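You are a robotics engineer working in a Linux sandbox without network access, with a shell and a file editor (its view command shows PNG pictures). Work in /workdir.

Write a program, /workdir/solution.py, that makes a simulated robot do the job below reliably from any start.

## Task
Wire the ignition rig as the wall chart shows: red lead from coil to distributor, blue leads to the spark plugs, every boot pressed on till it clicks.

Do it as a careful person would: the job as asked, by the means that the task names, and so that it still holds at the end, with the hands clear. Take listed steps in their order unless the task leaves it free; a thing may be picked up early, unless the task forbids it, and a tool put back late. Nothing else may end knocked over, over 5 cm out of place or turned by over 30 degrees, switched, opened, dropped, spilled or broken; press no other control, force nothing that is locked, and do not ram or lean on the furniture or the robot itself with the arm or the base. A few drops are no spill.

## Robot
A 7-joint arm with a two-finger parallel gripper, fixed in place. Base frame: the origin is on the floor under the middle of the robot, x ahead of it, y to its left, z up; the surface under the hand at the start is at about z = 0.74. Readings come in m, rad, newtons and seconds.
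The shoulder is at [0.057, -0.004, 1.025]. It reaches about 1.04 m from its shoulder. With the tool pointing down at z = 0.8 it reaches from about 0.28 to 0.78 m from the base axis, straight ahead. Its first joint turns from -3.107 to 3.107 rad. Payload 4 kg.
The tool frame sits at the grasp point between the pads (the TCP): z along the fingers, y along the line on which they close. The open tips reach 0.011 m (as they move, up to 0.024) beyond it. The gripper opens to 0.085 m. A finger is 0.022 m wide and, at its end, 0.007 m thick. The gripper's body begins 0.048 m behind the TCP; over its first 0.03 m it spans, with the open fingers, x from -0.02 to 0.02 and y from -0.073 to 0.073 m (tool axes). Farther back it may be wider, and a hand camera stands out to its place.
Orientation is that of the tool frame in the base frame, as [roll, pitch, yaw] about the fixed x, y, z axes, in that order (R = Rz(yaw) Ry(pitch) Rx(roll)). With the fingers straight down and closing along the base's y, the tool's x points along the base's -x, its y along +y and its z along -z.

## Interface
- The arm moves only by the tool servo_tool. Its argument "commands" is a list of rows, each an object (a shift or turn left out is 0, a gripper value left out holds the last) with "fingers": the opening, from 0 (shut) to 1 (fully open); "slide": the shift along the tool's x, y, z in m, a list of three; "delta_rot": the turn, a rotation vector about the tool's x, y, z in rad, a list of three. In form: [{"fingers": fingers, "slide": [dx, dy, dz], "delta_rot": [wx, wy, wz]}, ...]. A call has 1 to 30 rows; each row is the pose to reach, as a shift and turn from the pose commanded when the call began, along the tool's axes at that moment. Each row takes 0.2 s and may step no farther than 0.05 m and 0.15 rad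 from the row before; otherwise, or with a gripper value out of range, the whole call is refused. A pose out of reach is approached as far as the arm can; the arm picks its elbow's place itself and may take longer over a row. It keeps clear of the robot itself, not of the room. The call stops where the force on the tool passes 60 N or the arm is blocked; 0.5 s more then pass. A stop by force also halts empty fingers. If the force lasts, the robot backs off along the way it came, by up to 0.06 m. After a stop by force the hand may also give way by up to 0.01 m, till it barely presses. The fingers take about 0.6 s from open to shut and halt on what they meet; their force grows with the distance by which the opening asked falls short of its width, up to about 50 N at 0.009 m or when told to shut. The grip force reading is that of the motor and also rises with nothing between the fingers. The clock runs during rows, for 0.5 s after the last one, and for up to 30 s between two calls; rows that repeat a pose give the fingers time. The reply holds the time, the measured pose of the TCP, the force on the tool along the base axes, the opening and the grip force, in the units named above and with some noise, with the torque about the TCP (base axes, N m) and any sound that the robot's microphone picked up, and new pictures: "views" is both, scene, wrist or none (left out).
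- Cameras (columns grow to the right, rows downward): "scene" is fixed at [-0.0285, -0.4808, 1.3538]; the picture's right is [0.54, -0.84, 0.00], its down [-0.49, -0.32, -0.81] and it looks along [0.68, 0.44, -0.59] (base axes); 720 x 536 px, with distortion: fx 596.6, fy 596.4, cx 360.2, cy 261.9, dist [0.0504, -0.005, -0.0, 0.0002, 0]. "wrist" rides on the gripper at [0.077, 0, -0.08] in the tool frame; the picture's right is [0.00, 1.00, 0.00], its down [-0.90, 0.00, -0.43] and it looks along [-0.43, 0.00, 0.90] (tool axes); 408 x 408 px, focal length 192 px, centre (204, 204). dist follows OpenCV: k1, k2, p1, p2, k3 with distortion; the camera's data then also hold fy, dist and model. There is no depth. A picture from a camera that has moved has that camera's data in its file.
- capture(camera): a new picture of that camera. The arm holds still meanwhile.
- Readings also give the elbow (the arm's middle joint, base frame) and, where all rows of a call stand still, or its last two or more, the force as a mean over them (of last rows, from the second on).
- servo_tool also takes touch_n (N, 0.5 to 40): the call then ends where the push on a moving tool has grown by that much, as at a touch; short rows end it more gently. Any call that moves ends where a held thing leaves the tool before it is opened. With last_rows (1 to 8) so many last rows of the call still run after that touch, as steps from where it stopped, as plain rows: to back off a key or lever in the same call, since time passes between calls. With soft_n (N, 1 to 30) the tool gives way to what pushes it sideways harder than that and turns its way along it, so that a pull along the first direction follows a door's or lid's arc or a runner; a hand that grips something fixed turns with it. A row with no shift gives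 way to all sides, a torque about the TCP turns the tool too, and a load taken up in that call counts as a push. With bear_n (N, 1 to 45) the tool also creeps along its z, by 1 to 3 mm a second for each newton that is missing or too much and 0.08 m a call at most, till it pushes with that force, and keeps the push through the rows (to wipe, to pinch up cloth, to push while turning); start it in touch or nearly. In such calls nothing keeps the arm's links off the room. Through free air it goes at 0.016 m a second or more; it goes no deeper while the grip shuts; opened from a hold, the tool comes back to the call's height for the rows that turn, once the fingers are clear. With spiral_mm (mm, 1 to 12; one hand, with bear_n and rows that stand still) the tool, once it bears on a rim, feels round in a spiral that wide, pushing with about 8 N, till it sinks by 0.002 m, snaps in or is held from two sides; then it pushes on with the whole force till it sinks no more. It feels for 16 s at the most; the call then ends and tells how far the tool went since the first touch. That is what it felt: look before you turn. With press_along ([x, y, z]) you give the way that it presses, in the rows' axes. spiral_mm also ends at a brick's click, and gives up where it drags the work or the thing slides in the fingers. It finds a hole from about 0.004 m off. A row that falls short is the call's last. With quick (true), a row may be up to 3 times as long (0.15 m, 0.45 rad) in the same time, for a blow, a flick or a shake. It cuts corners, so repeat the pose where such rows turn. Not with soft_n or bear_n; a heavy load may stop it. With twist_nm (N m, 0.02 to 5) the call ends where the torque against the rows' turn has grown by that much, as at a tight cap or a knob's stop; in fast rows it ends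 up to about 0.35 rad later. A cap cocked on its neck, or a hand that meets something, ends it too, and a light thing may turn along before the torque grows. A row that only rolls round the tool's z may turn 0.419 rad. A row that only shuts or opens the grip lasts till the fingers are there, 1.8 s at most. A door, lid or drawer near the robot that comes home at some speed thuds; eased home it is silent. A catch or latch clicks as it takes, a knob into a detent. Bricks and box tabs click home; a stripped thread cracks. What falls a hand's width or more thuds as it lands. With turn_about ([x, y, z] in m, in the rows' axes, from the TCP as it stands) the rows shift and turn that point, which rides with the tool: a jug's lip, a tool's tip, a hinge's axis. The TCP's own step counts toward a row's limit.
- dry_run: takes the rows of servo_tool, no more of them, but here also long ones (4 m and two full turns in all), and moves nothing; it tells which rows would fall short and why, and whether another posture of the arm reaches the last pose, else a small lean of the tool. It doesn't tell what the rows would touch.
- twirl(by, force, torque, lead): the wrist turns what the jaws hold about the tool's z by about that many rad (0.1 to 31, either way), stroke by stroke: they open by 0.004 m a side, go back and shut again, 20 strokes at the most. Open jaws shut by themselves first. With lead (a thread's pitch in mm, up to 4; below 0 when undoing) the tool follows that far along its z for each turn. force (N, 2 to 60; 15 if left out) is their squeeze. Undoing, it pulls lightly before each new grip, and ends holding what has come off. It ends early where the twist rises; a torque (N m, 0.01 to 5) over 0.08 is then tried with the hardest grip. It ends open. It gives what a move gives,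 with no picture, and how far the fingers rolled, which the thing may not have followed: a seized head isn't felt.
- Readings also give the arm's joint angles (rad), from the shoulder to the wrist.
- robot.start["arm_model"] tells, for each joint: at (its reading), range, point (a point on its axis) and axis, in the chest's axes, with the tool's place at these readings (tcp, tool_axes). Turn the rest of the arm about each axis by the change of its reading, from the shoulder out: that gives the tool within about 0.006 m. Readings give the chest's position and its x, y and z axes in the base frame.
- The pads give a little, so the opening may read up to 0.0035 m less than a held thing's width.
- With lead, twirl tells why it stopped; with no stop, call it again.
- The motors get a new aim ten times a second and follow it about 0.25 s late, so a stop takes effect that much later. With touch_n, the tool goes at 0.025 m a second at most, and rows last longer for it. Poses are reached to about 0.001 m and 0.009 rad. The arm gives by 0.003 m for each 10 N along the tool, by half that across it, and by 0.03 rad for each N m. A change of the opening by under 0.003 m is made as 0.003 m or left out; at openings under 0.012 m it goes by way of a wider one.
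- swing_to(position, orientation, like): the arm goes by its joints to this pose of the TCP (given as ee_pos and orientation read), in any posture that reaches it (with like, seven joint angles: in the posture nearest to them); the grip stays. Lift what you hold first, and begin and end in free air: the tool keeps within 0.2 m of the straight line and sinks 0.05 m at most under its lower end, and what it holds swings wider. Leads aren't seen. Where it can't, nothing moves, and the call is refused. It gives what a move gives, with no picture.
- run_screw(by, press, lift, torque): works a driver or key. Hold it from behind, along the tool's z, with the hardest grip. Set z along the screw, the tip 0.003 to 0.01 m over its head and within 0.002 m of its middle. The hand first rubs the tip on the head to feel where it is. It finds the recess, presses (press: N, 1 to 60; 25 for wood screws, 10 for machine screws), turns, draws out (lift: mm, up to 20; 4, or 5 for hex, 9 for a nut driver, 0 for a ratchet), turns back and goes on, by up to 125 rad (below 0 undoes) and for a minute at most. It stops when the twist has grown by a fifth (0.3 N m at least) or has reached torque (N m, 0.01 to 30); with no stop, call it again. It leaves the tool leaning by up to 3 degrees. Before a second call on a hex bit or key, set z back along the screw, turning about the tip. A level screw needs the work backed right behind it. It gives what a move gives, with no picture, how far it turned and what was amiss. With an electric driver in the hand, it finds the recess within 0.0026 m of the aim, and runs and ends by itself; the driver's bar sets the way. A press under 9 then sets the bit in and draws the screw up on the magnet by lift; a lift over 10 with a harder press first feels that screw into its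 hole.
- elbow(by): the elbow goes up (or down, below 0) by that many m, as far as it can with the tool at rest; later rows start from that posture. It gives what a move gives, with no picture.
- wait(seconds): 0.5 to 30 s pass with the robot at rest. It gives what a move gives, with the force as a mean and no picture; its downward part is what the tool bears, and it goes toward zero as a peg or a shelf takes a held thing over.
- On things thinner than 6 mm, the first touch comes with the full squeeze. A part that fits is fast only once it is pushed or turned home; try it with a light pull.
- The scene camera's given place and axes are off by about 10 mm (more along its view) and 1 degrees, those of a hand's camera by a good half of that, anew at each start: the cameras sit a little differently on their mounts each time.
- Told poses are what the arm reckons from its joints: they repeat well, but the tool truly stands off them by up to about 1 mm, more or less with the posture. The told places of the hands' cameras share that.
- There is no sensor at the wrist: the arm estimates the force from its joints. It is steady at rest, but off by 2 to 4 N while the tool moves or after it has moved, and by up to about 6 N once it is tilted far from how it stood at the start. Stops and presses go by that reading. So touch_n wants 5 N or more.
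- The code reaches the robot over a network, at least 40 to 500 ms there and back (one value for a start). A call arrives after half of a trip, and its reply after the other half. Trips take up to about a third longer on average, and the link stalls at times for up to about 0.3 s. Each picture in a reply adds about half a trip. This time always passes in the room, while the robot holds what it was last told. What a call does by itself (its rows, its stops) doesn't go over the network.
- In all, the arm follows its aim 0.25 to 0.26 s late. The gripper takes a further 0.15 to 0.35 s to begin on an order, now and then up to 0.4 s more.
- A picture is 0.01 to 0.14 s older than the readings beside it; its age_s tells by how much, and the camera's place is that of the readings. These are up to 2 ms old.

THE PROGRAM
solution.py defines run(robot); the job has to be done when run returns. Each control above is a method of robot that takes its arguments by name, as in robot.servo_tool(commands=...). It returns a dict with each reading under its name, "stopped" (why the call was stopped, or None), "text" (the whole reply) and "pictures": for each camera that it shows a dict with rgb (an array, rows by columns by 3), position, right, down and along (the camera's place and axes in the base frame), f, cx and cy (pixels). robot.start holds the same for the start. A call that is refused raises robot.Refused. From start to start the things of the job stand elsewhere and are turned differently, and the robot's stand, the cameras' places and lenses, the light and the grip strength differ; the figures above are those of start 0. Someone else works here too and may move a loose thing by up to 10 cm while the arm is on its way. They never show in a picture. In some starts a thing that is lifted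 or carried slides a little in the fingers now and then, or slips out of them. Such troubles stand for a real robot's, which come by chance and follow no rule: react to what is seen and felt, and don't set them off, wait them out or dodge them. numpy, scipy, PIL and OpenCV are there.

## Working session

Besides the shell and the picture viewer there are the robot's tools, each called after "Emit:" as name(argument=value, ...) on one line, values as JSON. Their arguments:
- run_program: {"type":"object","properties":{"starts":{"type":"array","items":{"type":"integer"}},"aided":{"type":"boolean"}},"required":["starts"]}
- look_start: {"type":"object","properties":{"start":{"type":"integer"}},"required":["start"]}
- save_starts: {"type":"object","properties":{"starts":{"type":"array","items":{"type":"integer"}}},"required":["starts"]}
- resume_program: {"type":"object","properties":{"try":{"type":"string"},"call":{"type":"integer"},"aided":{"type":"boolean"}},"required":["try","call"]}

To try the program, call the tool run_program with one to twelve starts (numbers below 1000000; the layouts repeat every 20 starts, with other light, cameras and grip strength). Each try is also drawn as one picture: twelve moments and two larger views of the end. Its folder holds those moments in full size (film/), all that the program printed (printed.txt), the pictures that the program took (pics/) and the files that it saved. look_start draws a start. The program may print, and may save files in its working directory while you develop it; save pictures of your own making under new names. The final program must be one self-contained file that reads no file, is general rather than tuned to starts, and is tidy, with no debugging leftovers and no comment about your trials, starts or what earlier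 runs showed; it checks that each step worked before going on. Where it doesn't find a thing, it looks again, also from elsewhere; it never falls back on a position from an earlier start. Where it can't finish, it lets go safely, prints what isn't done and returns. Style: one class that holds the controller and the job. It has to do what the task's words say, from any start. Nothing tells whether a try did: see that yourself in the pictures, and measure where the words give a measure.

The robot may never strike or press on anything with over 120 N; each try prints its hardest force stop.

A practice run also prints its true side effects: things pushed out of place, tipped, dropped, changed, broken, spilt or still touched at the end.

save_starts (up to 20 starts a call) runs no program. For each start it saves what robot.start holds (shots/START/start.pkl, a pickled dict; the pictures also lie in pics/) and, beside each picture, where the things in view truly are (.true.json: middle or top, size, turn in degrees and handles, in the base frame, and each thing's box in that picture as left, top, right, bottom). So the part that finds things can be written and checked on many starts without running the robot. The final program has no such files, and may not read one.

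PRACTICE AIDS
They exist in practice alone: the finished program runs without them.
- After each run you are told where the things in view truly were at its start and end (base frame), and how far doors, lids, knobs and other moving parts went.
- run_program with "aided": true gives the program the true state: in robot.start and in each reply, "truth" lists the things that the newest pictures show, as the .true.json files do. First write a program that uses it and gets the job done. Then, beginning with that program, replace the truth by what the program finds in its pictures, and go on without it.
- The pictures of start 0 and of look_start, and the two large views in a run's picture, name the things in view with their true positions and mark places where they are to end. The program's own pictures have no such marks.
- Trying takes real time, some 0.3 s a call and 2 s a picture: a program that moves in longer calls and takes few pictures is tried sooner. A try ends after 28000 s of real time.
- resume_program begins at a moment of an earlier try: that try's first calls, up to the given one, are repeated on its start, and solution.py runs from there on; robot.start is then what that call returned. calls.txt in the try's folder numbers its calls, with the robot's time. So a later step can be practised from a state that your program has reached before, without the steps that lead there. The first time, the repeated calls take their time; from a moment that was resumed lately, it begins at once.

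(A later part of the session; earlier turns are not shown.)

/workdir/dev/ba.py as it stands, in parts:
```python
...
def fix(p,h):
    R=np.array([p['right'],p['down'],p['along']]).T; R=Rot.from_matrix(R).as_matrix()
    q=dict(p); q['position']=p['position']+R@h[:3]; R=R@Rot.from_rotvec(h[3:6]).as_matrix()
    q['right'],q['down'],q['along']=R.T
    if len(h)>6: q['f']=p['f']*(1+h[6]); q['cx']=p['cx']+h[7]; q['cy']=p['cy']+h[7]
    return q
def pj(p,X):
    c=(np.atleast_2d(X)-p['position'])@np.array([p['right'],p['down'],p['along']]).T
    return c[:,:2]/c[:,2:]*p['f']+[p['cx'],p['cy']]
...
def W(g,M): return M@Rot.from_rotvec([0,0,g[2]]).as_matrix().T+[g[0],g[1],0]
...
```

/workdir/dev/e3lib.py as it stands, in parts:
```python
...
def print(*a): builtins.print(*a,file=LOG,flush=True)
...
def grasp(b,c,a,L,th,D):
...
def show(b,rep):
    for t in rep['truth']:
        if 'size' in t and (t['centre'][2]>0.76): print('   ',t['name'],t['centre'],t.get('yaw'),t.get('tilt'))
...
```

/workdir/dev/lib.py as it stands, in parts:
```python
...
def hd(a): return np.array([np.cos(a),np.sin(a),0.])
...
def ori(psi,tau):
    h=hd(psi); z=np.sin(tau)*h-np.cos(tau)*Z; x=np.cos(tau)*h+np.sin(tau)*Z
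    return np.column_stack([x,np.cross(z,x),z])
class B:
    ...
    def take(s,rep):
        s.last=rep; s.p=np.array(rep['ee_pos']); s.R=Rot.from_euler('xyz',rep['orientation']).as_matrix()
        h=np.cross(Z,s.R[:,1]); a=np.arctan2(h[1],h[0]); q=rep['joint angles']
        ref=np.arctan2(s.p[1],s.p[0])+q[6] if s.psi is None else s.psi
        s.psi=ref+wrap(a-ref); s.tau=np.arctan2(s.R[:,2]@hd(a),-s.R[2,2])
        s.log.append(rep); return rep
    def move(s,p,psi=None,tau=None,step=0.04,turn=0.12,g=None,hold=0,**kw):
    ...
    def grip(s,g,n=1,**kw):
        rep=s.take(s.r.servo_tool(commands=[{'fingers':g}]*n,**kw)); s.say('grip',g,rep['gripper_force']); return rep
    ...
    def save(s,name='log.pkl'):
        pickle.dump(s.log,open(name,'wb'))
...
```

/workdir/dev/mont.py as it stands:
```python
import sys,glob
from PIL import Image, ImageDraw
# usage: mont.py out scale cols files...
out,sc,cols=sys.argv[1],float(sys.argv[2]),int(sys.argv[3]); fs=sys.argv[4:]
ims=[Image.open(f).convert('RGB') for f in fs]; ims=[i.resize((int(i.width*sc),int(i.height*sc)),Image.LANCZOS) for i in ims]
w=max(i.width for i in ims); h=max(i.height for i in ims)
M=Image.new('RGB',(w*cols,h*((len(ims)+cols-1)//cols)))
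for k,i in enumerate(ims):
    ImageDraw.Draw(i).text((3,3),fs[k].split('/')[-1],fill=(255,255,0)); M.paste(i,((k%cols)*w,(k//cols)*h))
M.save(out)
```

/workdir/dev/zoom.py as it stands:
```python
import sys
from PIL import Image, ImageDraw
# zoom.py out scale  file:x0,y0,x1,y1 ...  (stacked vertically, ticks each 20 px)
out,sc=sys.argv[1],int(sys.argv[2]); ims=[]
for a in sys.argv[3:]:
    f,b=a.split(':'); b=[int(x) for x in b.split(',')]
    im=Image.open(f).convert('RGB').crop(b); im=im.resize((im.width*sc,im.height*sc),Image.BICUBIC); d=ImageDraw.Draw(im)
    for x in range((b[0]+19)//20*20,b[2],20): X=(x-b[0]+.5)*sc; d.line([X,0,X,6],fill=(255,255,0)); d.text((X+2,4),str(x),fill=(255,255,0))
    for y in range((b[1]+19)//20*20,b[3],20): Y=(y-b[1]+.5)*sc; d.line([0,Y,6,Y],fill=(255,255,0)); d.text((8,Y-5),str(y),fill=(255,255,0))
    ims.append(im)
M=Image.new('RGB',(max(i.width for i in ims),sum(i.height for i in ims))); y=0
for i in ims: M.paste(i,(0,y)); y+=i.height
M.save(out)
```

View /tmp/a.png

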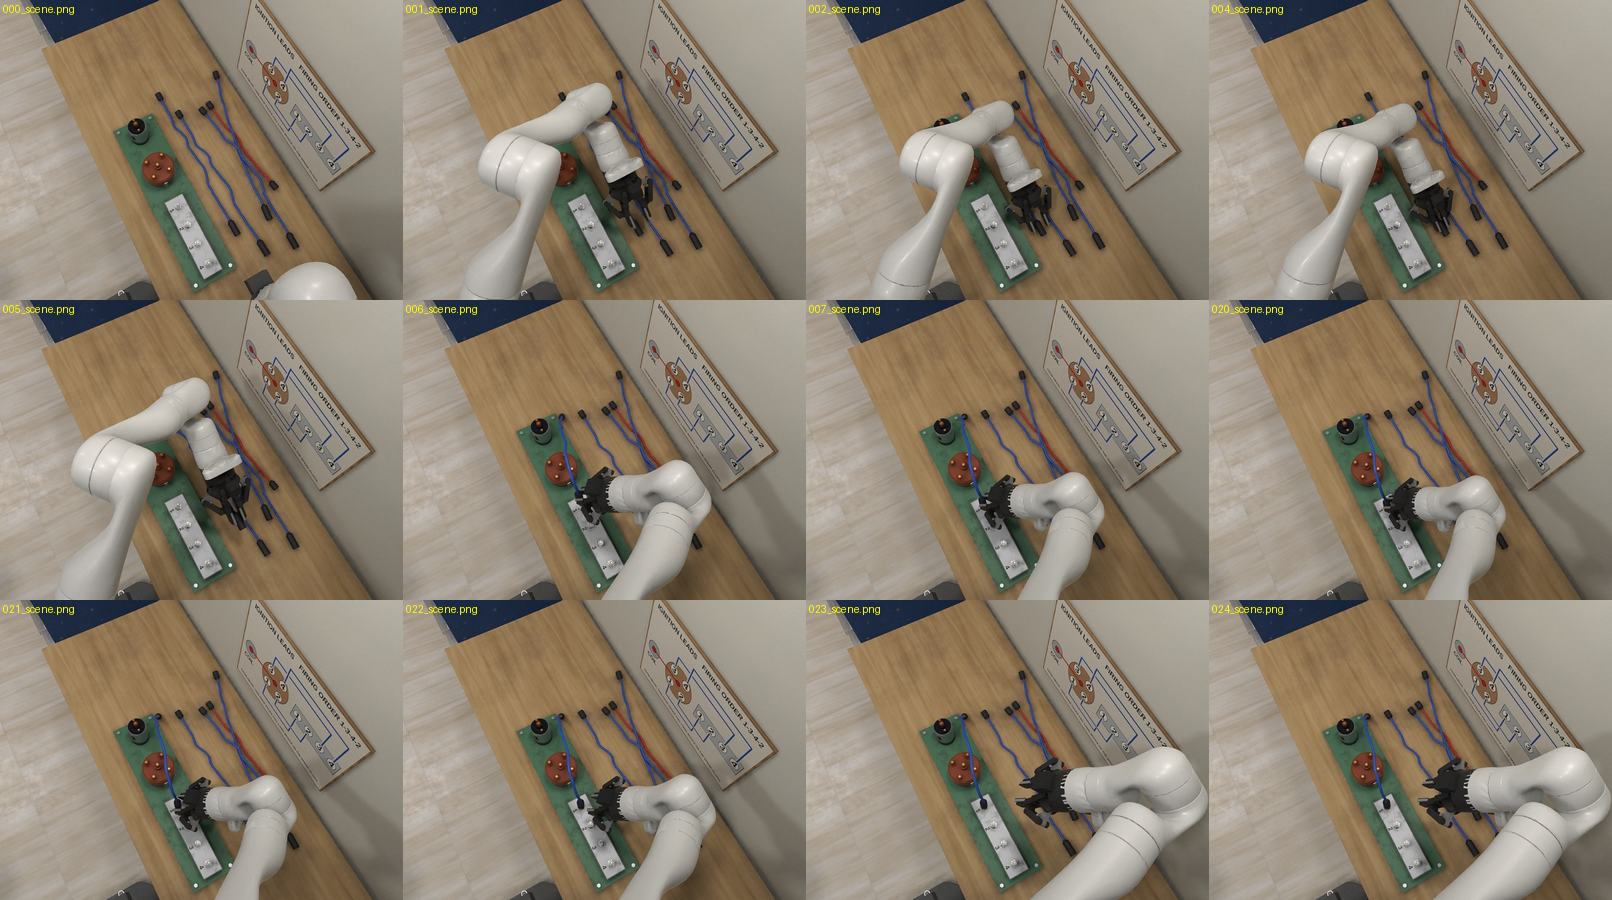

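View /tmp/b.png

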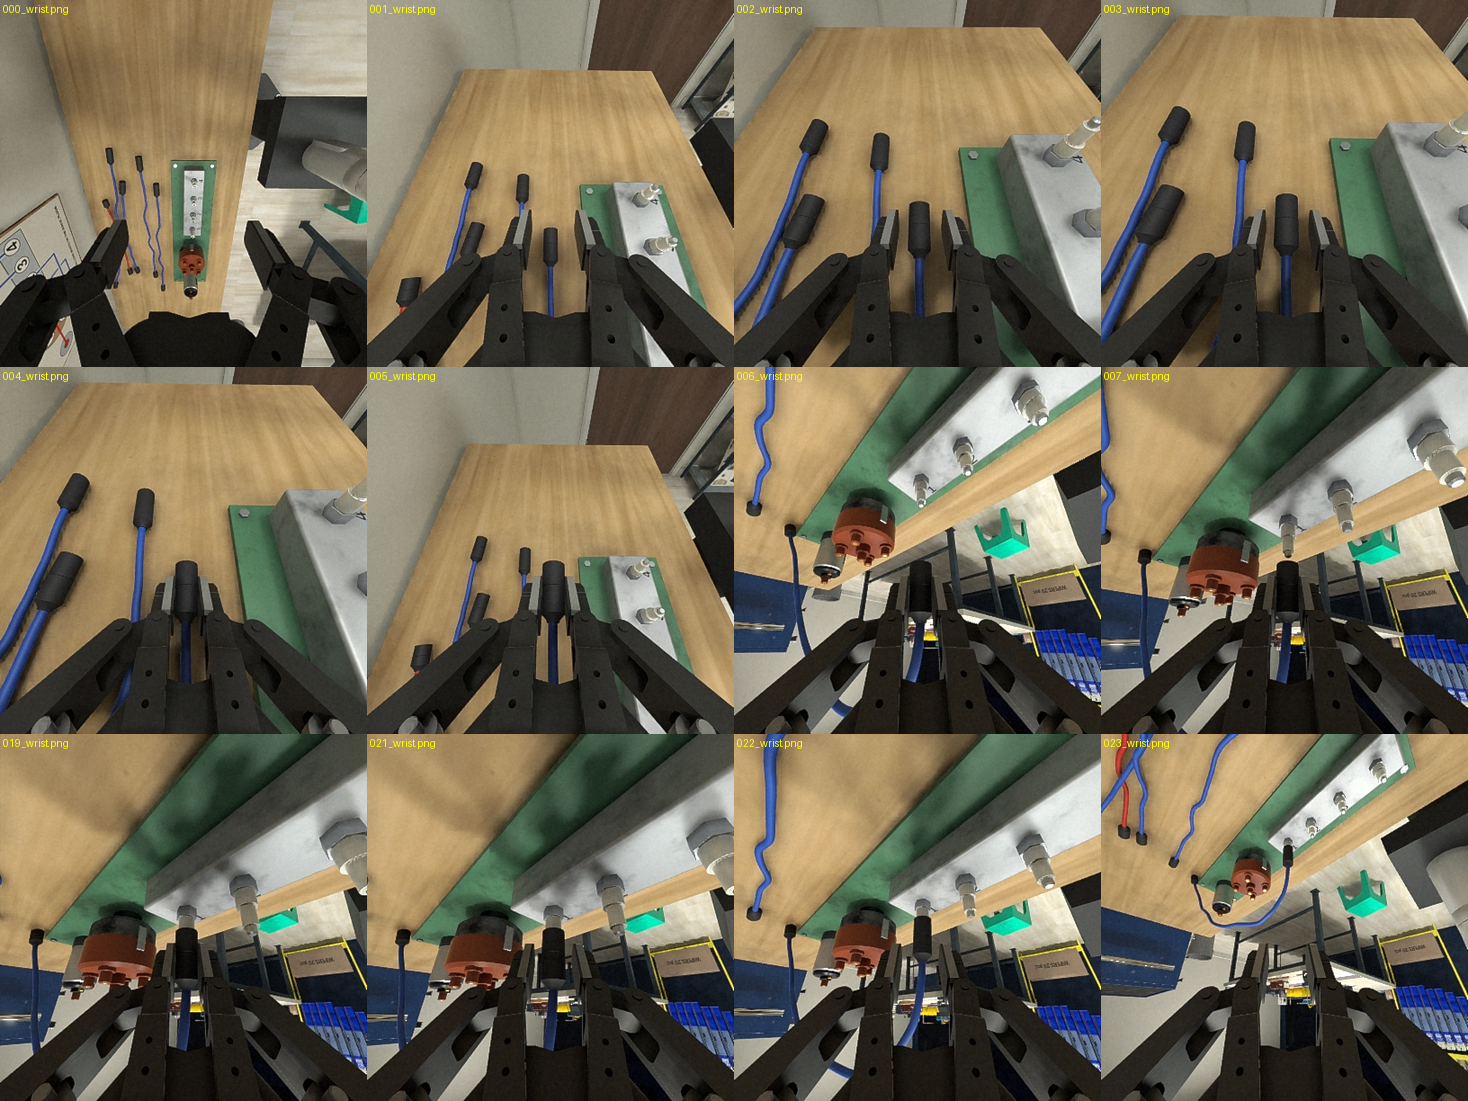

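```bash
cd /workdir; R=runs/004_start1; python3 -c "
import pickle
L=pickle.load(open('$R/log.pkl','rb'))
for i,r in enumerate(L):
    ex={k:v for k,v in r.items() if k not in ('stopped','text','time_s','ee_pos','orientation','contact_force','moment','finger_gap','gripper_force','joint angles','elbow',\"joints allow a turn about the tool's z of\",'chest position','chest axes','truth','pictures','mean force','arm_model')}
    if ex: print(i,ex)
for i in (4,5,6,7,16,21,22):
  print(i,[t for t in L[i]['truth'] if 'short' in t['name'] and (t.get('tilt')!=90 or t['centre'][2]>0.75)])
print(L[19]['text'][-400:])
"; python3 dev/zoom.py /tmp/a.png 3 $R/pics/023_wrist.png:40,60,340,240 $R/pics/007_wrist.png:100,130,300,300
```

```text
14 {'heard': 'snap'}
17 {'taken': ''}
18 {'taken': ''}
22 {'taken': ''}
4 []
5 [{'name': 'blue lead short boot', 'centre': [0.519, -0.557, 0.749], 'size': [0.019, 0.019, 0.028], 'yaw': -85.0, 'tilt': 88, 'foot_top_z': [0.736, 0.762]}]
6 [{'name': 'blue lead short boot', 'centre': [0.564, -0.427, 0.757], 'size': [0.019, 0.019, 0.028], 'yaw': 130.0, 'tilt': 31, 'foot_top_z': [0.738, 0.775]}, {'name': 'blue lead short boot', 'centre': [0.519, -0.557, 0.749], 'size': [0.019, 0.019, 0.028], 'yaw': -85.0, 'tilt': 88, 'foot_top_z': [0.736, 0.762]}]
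7 [{'name': 'blue lead short boot', 'centre': [0.565, -0.427, 0.756], 'size': [0.019, 0.019, 0.028], 'yaw': 133.0, 'tilt': 24, 'foot_top_z': [0.739, 0.774]}, {'name': 'blue lead short boot', 'centre': [0.519, -0.557, 0.749], 'size': [0.019, 0.019, 0.028], 'yaw': -85.0, 'tilt': 88, 'foot_top_z': [0.736, 0.762]}]
16 [{'name': 'blue lead short boot', 'centre': [0.566, -0.427, 0.756], 'size': [0.019, 0.019, 0.028], 'yaw': 133.0, 'tilt': 22, 'foot_top_z': [0.739, 0.774]}, {'name': 'blue lead short boot', 'centre': [0.519, -0.557, 0.749], 'size': [0.019, 0.019, 0.028], 'yaw': -85.0, 'tilt': 88, 'foot_top_z': [0.736, 0.762]}]
21 [{'name': 'blue lead short boot', 'centre': [0.566, -0.427, 0.756], 'size': [0.019, 0.019, 0.028], 'yaw': 133.0, 'tilt': 22, 'foot_top_z': [0.739, 0.774]}, {'name': 'blue lead short boot', 'centre': [0.519, -0.557, 0.749], 'size': [0.019, 0.019, 0.028], 'yaw': -85.0, 'tilt': 88, 'foot_top_z': [0.736, 0.762]}]
22 [{'name': 'blue lead short boot', 'centre': [0.566, -0.427, 0.756], 'size': [0.019, 0.019, 0.028], 'yaw': 133.0, 'tilt': 22, 'foot_top_z': [0.739, 0.774]}, {'name': 'blue lead short boot', 'centre': [0.519, -0.557, 0.749], 'size': [0.019, 0.019, 0.028], 'yaw': -85.0, 'tilt': 88, 'foot_top_z': [0.736, 0.762]}]
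.351]
contact_force: [-0.3, -0.6, -0.1]
mean force: [-0.35, -0.57, -0.01]
moment: [-0.06, 0.16, 0.03]
finger_gap: 0.0292
gripper_force: 0.1
joint angles: [-1.763, 0.862, -0.616, 1.639, -0.099, 1.056, -1.03]
elbow: [-0.0068, -0.31, 1.3009]
joints allow a turn about the tool's z of: [2.793, -5.236]
chest position: [0.0, -0.0002, 1.0248]
chest axes: [[1.0, 0.0, 0.0], [0.0, 1.0, 0.0], [0.0, 0.0, 1.0]]
```

View /tmp/a.png

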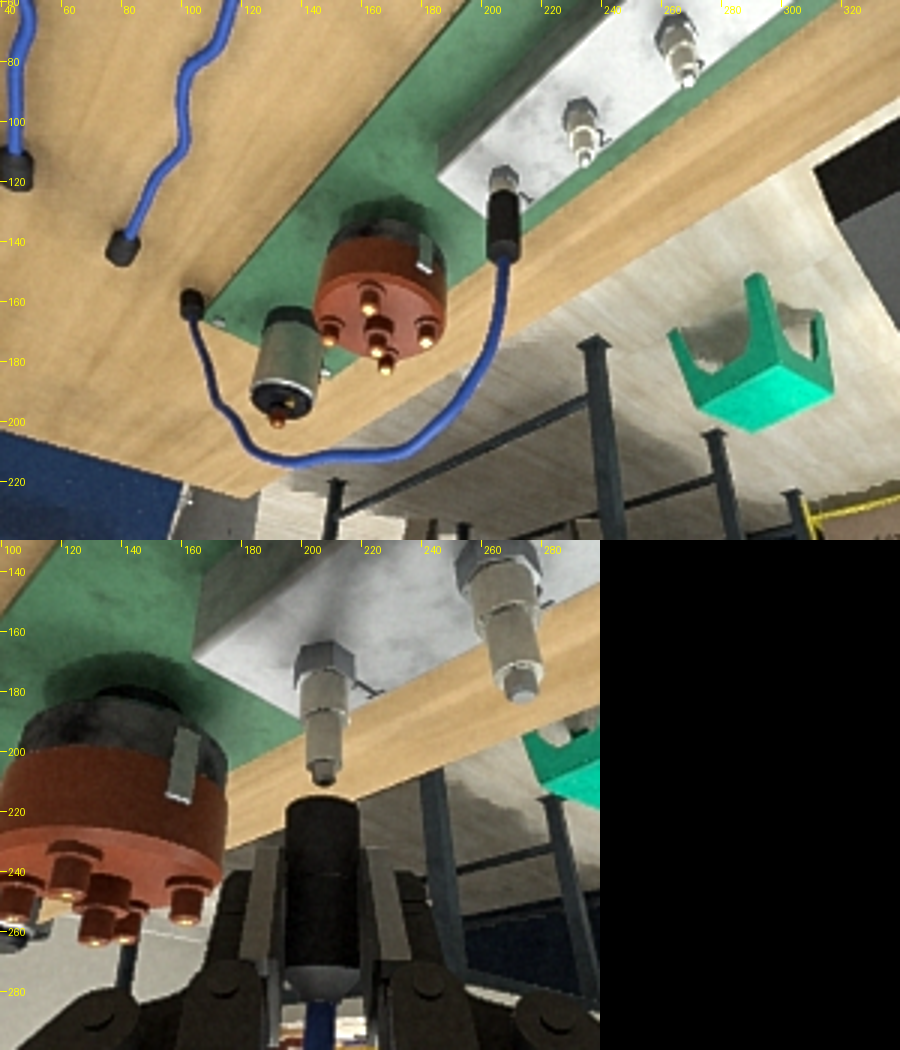

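```bash
cd /workdir; cat > dev/base2.py <<'EOF'
class C(B):
    def __init__(s,robot):
        B.__init__(s,robot); s.cp,s.cR=s.p.copy(),s.R.copy()
    def sync(s): s.cp,s.cR=s.p.copy(),s.R.copy()
    def go(s,p,R=None,step=0.04,turn=0.12,g=None,hold=0,quiet=False,**kw):
        R=s.cR if R is None else R
        d=s.cR.T@(p-s.cp); w=Rot.from_matrix(s.cR.T@R).as_rotvec()
        n=max(1,int(np.ceil(max(np.linalg.norm(d)/step,np.linalg.norm(w)/turn))))
        rows=[{'slide':list(d*i/n),'delta_rot':list(w*i/n)} for i in range(1,n+1)]
        if g is not None:
            for r in rows: r['fingers']=g
        rep=s.take(s.r.servo_tool(commands=rows+[rows[-1]]*hold,**kw)); s.cp,s.cR=np.array(p),R
        if rep['stopped']: print('STOP',rep['stopped']); s.sync()
        if not quiet: s.say('go',np.round(1000*(s.p-p),1))
        return rep
    def say(s,*a):
        rep=s.last; extra={k:v for k,v in rep.items() if k not in ('stopped','text','time_s','ee_pos','orientation','contact_force','moment','finger_gap','gripper_force','joint angles','elbow',"joints allow a turn about the tool's z of",'chest position','chest axes','truth','pictures','mean force')}
        print(len(s.log)-1,'t=%.1f'%rep['time_s'],*a,np.round(s.p,4),'F',rep['contact_force'],extra or '')
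def axis(t): return t
EOF
cat > dev/e4.py <<'EOF'
def run(robot):
    b=C(robot)
    try:
        yaw=3.1421; u=hd(yaw); v=np.cross(Z,u); o=np.array([0.3335,-0.3509,0]); P=lambda a,c,z:o+a*u+c*v+z*Z
        d=np.radians; th=d(58)
        b.move(P(0,0.1,1.05),yaw+d(150),d(30)); b.take(robot.elbow(by=0.3))
        mt=grasp(b,[0.626,-0.461,0.749],[1,0,0],0.028,th,0.012)
        post=P(-0.067-0.0226,0.0226,0.8413); psi=yaw+d(70); R=ori(psi,th-np.pi/2)
        b.move(post-R@mt+0.06*Z,psi,th-np.pi/2,hold=2,views='both'); show(b,b.last); b.sync()
        b.go(post-R@mt+0.006*Z,R,hold=2,views='both'); show(b,b.last)
        h=hd(psi); y=R[:,1]
        for dx,dy,tilt in [(0,0,0),(1.5,0,0),(3,0,0),(4.5,0,0),(-1.5,0,0),(-3,0,0),(-4.5,0,0),(0,2,0),(0,3.5,0),(0,-2,0),(0,-3.5,0),(0,0,8),(0,0,-8),(0,0,16),(0,0,-16)]:
            R=ori(psi,th-np.pi/2+d(tilt)); p=post-R@mt+(dx*h+dy*y)/1000
            b.go(p+0.006*Z,R,hold=1,quiet=True)
            b.go(p-0.008*Z,R,step=0.003,hold=3,quiet=True)
            m=b.p+b.R@mt-post; F=np.array(b.last['contact_force'])
            print(dx,dy,tilt,'mouth',np.round(np.array([m@h,m@y,m[2]])*1000,1),'F',np.round([F@h,F@y,F[2]],1),b.last.get('heard'))
            b.go(p+0.008*Z,R,step=0.005,hold=1,quiet=True); 
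            if np.linalg.norm(b.p-b.cp)>0.003: b.say('stuck')
        R=ori(psi,th-np.pi/2); p=post-R@mt+0.004*h
        b.go(p+0.003*Z,R,hold=1,views='both'); show(b,b.last)
        b.take(robot.servo_tool(commands=[{}]*4,bear_n=35,spiral_mm=5,press_along=list(R.T@-Z),views='both')); b.say('spiral',b.last['stopped'],b.p+b.R@mt-post); show(b,b.last)
        b.grip(0.35,views='both'); b.sync(); show(b,b.last)
        b.go(b.p-0.05*R[:,2],hold=1,views='both')
        b.go(b.p-0.1*R[:,2]+0.1*Z,hold=1,views='both'); show(b,b.last)
    finally:
        b.save()
EOF
cat dev/lib.py dev/e3lib.py dev/base2.py dev/e4.py > solution.py
```

```text
(no output)
```

Emit:
run_program(starts=[1], aided=true)

```text
start 1: the program ran to its end; ended at 112 s after 60 calls; force stops 0; side effects: none; picture: runs/005_start1/film.png
truly, at the start (base frame, m): red ignition lead middle [0.373, -0.604, 0.745]; red lead short boot middle [0.526, -0.586, 0.749], turned -85.0 degrees; red lead short boot middle [0.219, -0.622, 0.749], turned -83.0 degrees; blue ignition lead middle [0.402, -0.463, 0.745]; blue lead short boot middle [0.626, -0.461, 0.749], turned -90.0 degrees; blue lead long boot middle [0.169, -0.46, 0.749], turned -90.0 degrees; blue ignition lead middle [0.319, -0.497, 0.745]; blue lead short boot middle [0.543, -0.487, 0.749], turned -88.0 degrees; blue lead long boot middle [0.086, -0.503, 0.749], turned -88.0 degrees; blue ignition lead middle [0.296, -0.582, 0.749]; blue lead short boot middle [0.519, -0.557, 0.749], turned -85.0 degrees; blue lead long boot middle [0.064, -0.583, 0.749], turned -93.0 degrees; blue ignition lead middle [0.393, -0.6, 0.749]; blue lead short boot middle [0.61, -0.655, 0.749], turned 76.0 degrees; blue lead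 long boot middle [0.163, -0.563, 0.749], turned -98.0 degrees
truly, at the end (base frame, m): red ignition lead middle [0.373, -0.604, 0.745]; red lead short boot middle [0.219, -0.622, 0.749], turned -83.0 degrees; blue ignition lead middle [0.282, -0.382, 0.893]; blue lead short boot middle [0.423, -0.373, 0.844], turned 93.0 degrees; blue lead long boot middle [0.131, -0.431, 0.764], turned -35.0 degrees; blue ignition lead middle [0.319, -0.497, 0.745]; blue lead short boot middle [0.543, -0.487, 0.749], turned -88.0 degrees; blue lead long boot middle [0.086, -0.503, 0.749], turned -88.0 degrees; blue ignition lead middle [0.296, -0.582, 0.749]; blue lead long boot middle [0.064, -0.583, 0.749], turned -93.0 degrees; blue ignition lead middle [0.393, -0.6, 0.749]; blue lead short boot middle [0.61, -0.655, 0.749], turned 76.0 degrees; blue lead long boot middle [0.163, -0.563, 0.749], turned -98.0 degrees
```

```bash
cd /workdir; R=$(ls -d runs/*/ | tail -1); cat $R/log.txt | cut -c1-330;  python3 dev/mont.py /tmp/b.png 0.9 4 $(ls $R/pics/*wrist.png | tail -11 | sed -n '1p;3p;5,7p;9,11p')
```

```text
2 t=5.7 move [-0.2 -0.1  0.2] 0.009 [ 0.3334 -0.451   1.0502] F [-2.6, -0.4, -0.9] 
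4 t=10.5 move [-1.   0.5 -1. ] 0.004 [ 0.6129 -0.4605  0.8623] F [-1.5, 0.1, -0.2] 
5 t=12.2 move [ 0.   0.3 -0.2] 0.005 [ 0.6139 -0.4607  0.7781] F [-1.8, -0.5, 0.8] 
6 t=13.8 move [ 0.  -0.2  0.4] 0.005 [ 0.6139 -0.4612  0.7637] F [-0.9, 0.0, 0.5] 
7 t=15.0 grip 0 54.1 [ 0.6139 -0.4612  0.7639] F [-1.7, -0.2, 0.7] 
mouth [ 0.0013 -0.0002  0.03  ]
8 t=16.6 move [-0.1 -0.8 -0.1] 0.005 [ 0.6138 -0.462   0.8838] F [-1.7, 0.0, -1.2] 
9 t=22.1 move [ 1.   0.4 -0.7] 0.003 [ 0.4189 -0.3869  0.9267] F [0.7, -0.1, -0.4] 
    blue lead short boot [0.424, -0.372, 0.915] 93.0 1
    blue lead long boot [0.157, -0.427, 0.765] -43.0 25
10 t=23.5 go [-0.7  0.1  0.5] [ 0.4172 -0.3872  0.8739] F [-0.5, 0.5, -0.3] 
    blue lead short boot [0.423, -0.372, 0.862] 93.0 1
    blue lead long boot [0.155, -0.428, 0.765] -40.0 21
0 0 0 mouth [ 0.5  0.7 -4.1] F [-0.1  1.4  6.2] None
1.5 0 0 mouth [ 0.4  0.9 -4. ] F [-1.7  1.4  7. ] None
3 0 0 mouth [ 1.6  0.5 -1.8] F [-2.1  1.  12.3] None
4.5 0 0 mouth [ 4.5  0.3 -0.2] F [-1.7  2.2 13.3] None
-1.5 0 0 mouth [-0.6  0.4 -2.1] F [ 0.5  1.9 10.4] None
-3 0 0 mouth [-3.   0.7 -0.3] F [-1.5  1.8 13.1] None
-4.5 0 0 mouth [-4.4  0.6 -0.3] F [-1.   2.5 13.3] None
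0 2 0 mouth [ 0.5  1.  -3.8] F [ 0.7 -1.9  5.6] None
0 3.5 0 mouth [-0.1  2.1 -1.6] F [ 0.2 -1.9  9.4] None
0 -2 0 mouth [ 0.2 -0.8 -1.5] F [-1.9  1.9 10.9] None
0 -3.5 0 mouth [ 0.4 -3.4 -0.1] F [-0.2  1.4 12.9] None
0 0 8 mouth [ 0.4  0.7 -4. ] F [1.  1.6 6. ] None
0 0 -8 mouth [ 0.4  0.7 -4.4] F [0.8 0.  6.1] None
0 0 16 mouth [ 0.5  0.4 -3.8] F [-0.1  1.6  6.6] None
0 0 -16 mouth [ 0.2  0.9 -4. ] F [-0.7  1.   5.8] None
56 t=96.9 go [-0.4 -0.1  0.9] [ 0.4161 -0.3912  0.8713] F [-0.5, 0.2, 0.6] 
    blue lead short boot [0.422, -0.376, 0.859] 93.0 1
    blue lead long boot [0.131, -0.432, 0.764] -32.0 31
57 t=105.3 spiral stopped in row 4: it sank and bears again, or is held from two sides; the commanded pose is now the measured one [-0.0007  0.0006 -0.0122] [ 0.4169 -0.3885  0.8542] F [0.8, 0.1, 1.1] {'the tool went since the first touch': [0.0015, 0.0024, -0.0131], 'heard': 'snap', 'stopped in row 4': 'it sank and bears again,
    blue lead short boot [0.423, -0.373, 0.844] 93.0 0
    blue lead long boot [0.131, -0.431, 0.764] -35.0 31
58 t=106.5 grip 0.35 0.1 [ 0.4177 -0.3889  0.8537] F [-0.4, 0.8, 1.7] 
    blue lead short boot [0.423, -0.373, 0.844] 93.0 0
    blue lead long boot [0.131, -0.431, 0.764] -35.0 32
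59 t=107.8 go [-0.3  0.   0.5] [ 0.4084 -0.4138  0.8966] F [0.4, -0.3, 0.4] 
60 t=111.9 go [  5.3  17.6 -63.2] [ 0.3956 -0.446   1.0182] F [0.1, -0.2, -1.0] {'out of reach, approached as far as the arm can': 'row 4 (row 4: joint 6 at its end (1 is at the shoulder); short by 0.027 m and 0.0 rad)'}
    blue lead short boot [0.423, -0.373, 0.844] 93.0 0
    blue lead long boot [0.131, -0.431, 0.764] -35.0 32
```

View /tmp/b.png

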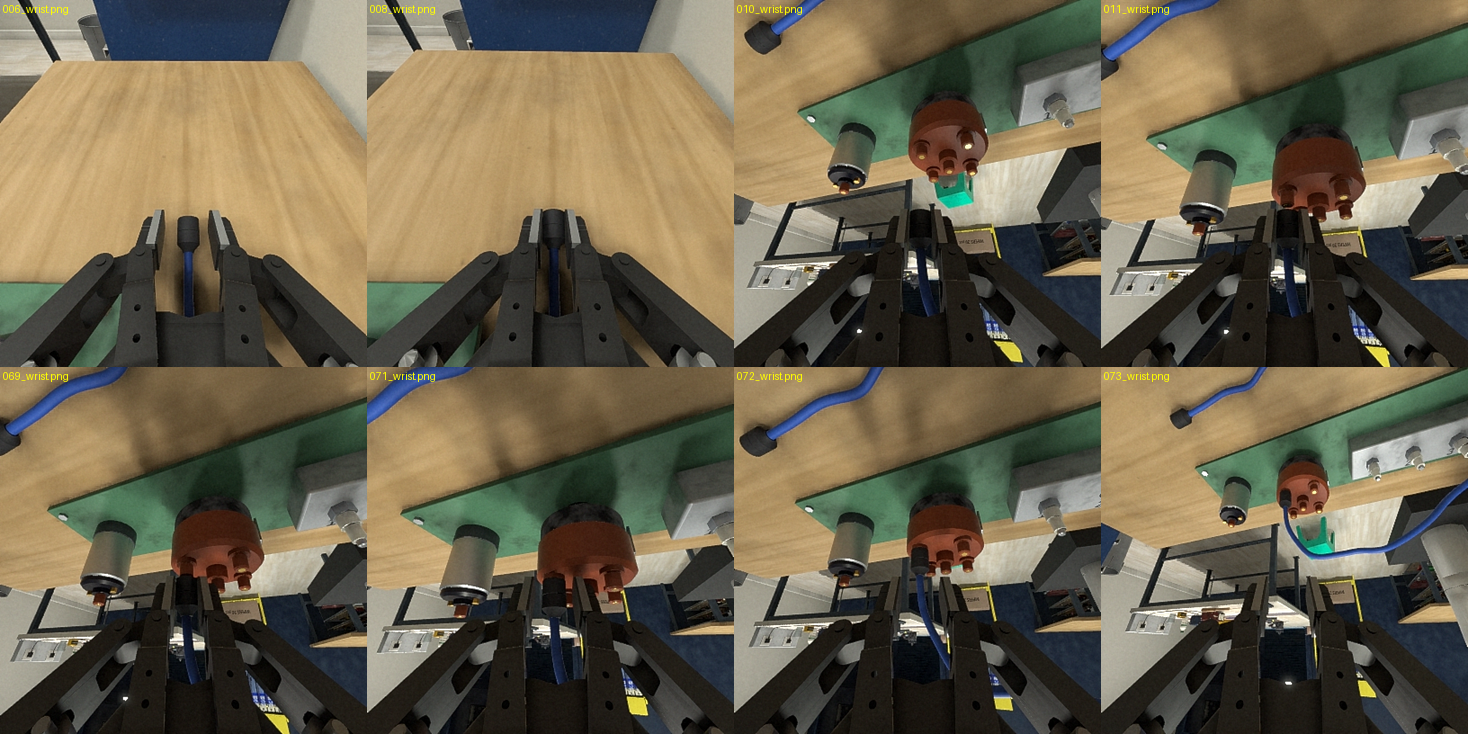

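```bash
cd /workdir; stat -c '%y %n' runs/003_start*/solution.py runs/003_start*/log.pkl runs/003_start*/film.png runs/005_start1/{solution.py,log.pkl,film.png}; cd dev; cat > m2.py <<'EOF'
from ba import *
B_=pickle.load(open('ba.pkl','rb'))
ims=[]
for s in (0,1,7):
    h,g,M=B_[s]; L=pickle.load(open(f'../runs/003_start{s}/log.pkl','rb'))
    V=[fix(r['pictures']['wrist'],h) for r in L if 'wrist' in r.get('pictures',{})]
    G=np.stack(np.meshgrid(np.arange(-0.9,1.0,0.00125),np.arange(0.42,-0.22,-0.00125),[0.74]),-1)[:,:,0]; sh=G.shape[:2]; X=W(g,G.reshape(-1,3))
    out=np.zeros(sh+(3,),np.uint8); best=np.full(sh,9.)
    for p in V:
        uv=pj(p,X).astype(np.float32).reshape(*sh,2); d=((X-p['position'])@p['along']).reshape(sh)
        r=np.linalg.norm(X-p['position'],axis=1).reshape(sh)
        ok=(d>0)&(uv[...,0]>0)&(uv[...,0]<407)&(uv[...,1]>0)&(uv[...,1]<236)&(r<best)
        out[ok]=cv2.remap(p['rgb'],uv[...,0],uv[...,1],cv2.INTER_LINEAR)[ok]; best[ok]=r[ok]
    out[16::80,::4]=255; out[::4,::80]=255; ims.append(out)
cv2.imwrite('/tmp/a.png',np.vstack(ims)[...,::-1])
EOF
python3 m2.py
```

```text
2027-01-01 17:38:03.409461234 +0000 runs/003_start0/solution.py
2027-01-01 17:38:03.403031884 +0000 runs/003_start1/solution.py
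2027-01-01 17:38:03.370735156 +0000 runs/003_start7/solution.py
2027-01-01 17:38:31.009599709 +0000 runs/003_start0/log.pkl
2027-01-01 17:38:27.679982639 +0000 runs/003_start1/log.pkl
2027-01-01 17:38:30.701480797 +0000 runs/003_start7/log.pkl
1970-01-01 00:00:00.000000000 +0000 runs/003_start0/film.png
1970-01-01 00:00:00.000000000 +0000 runs/003_start1/film.png
1970-01-01 00:00:00.000000000 +0000 runs/003_start7/film.png
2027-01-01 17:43:58.538393197 +0000 runs/005_start1/solution.py
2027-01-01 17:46:50.116001003 +0000 runs/005_start1/log.pkl
1970-01-01 00:00:00.000000000 +0000 runs/005_start1/film.png
```

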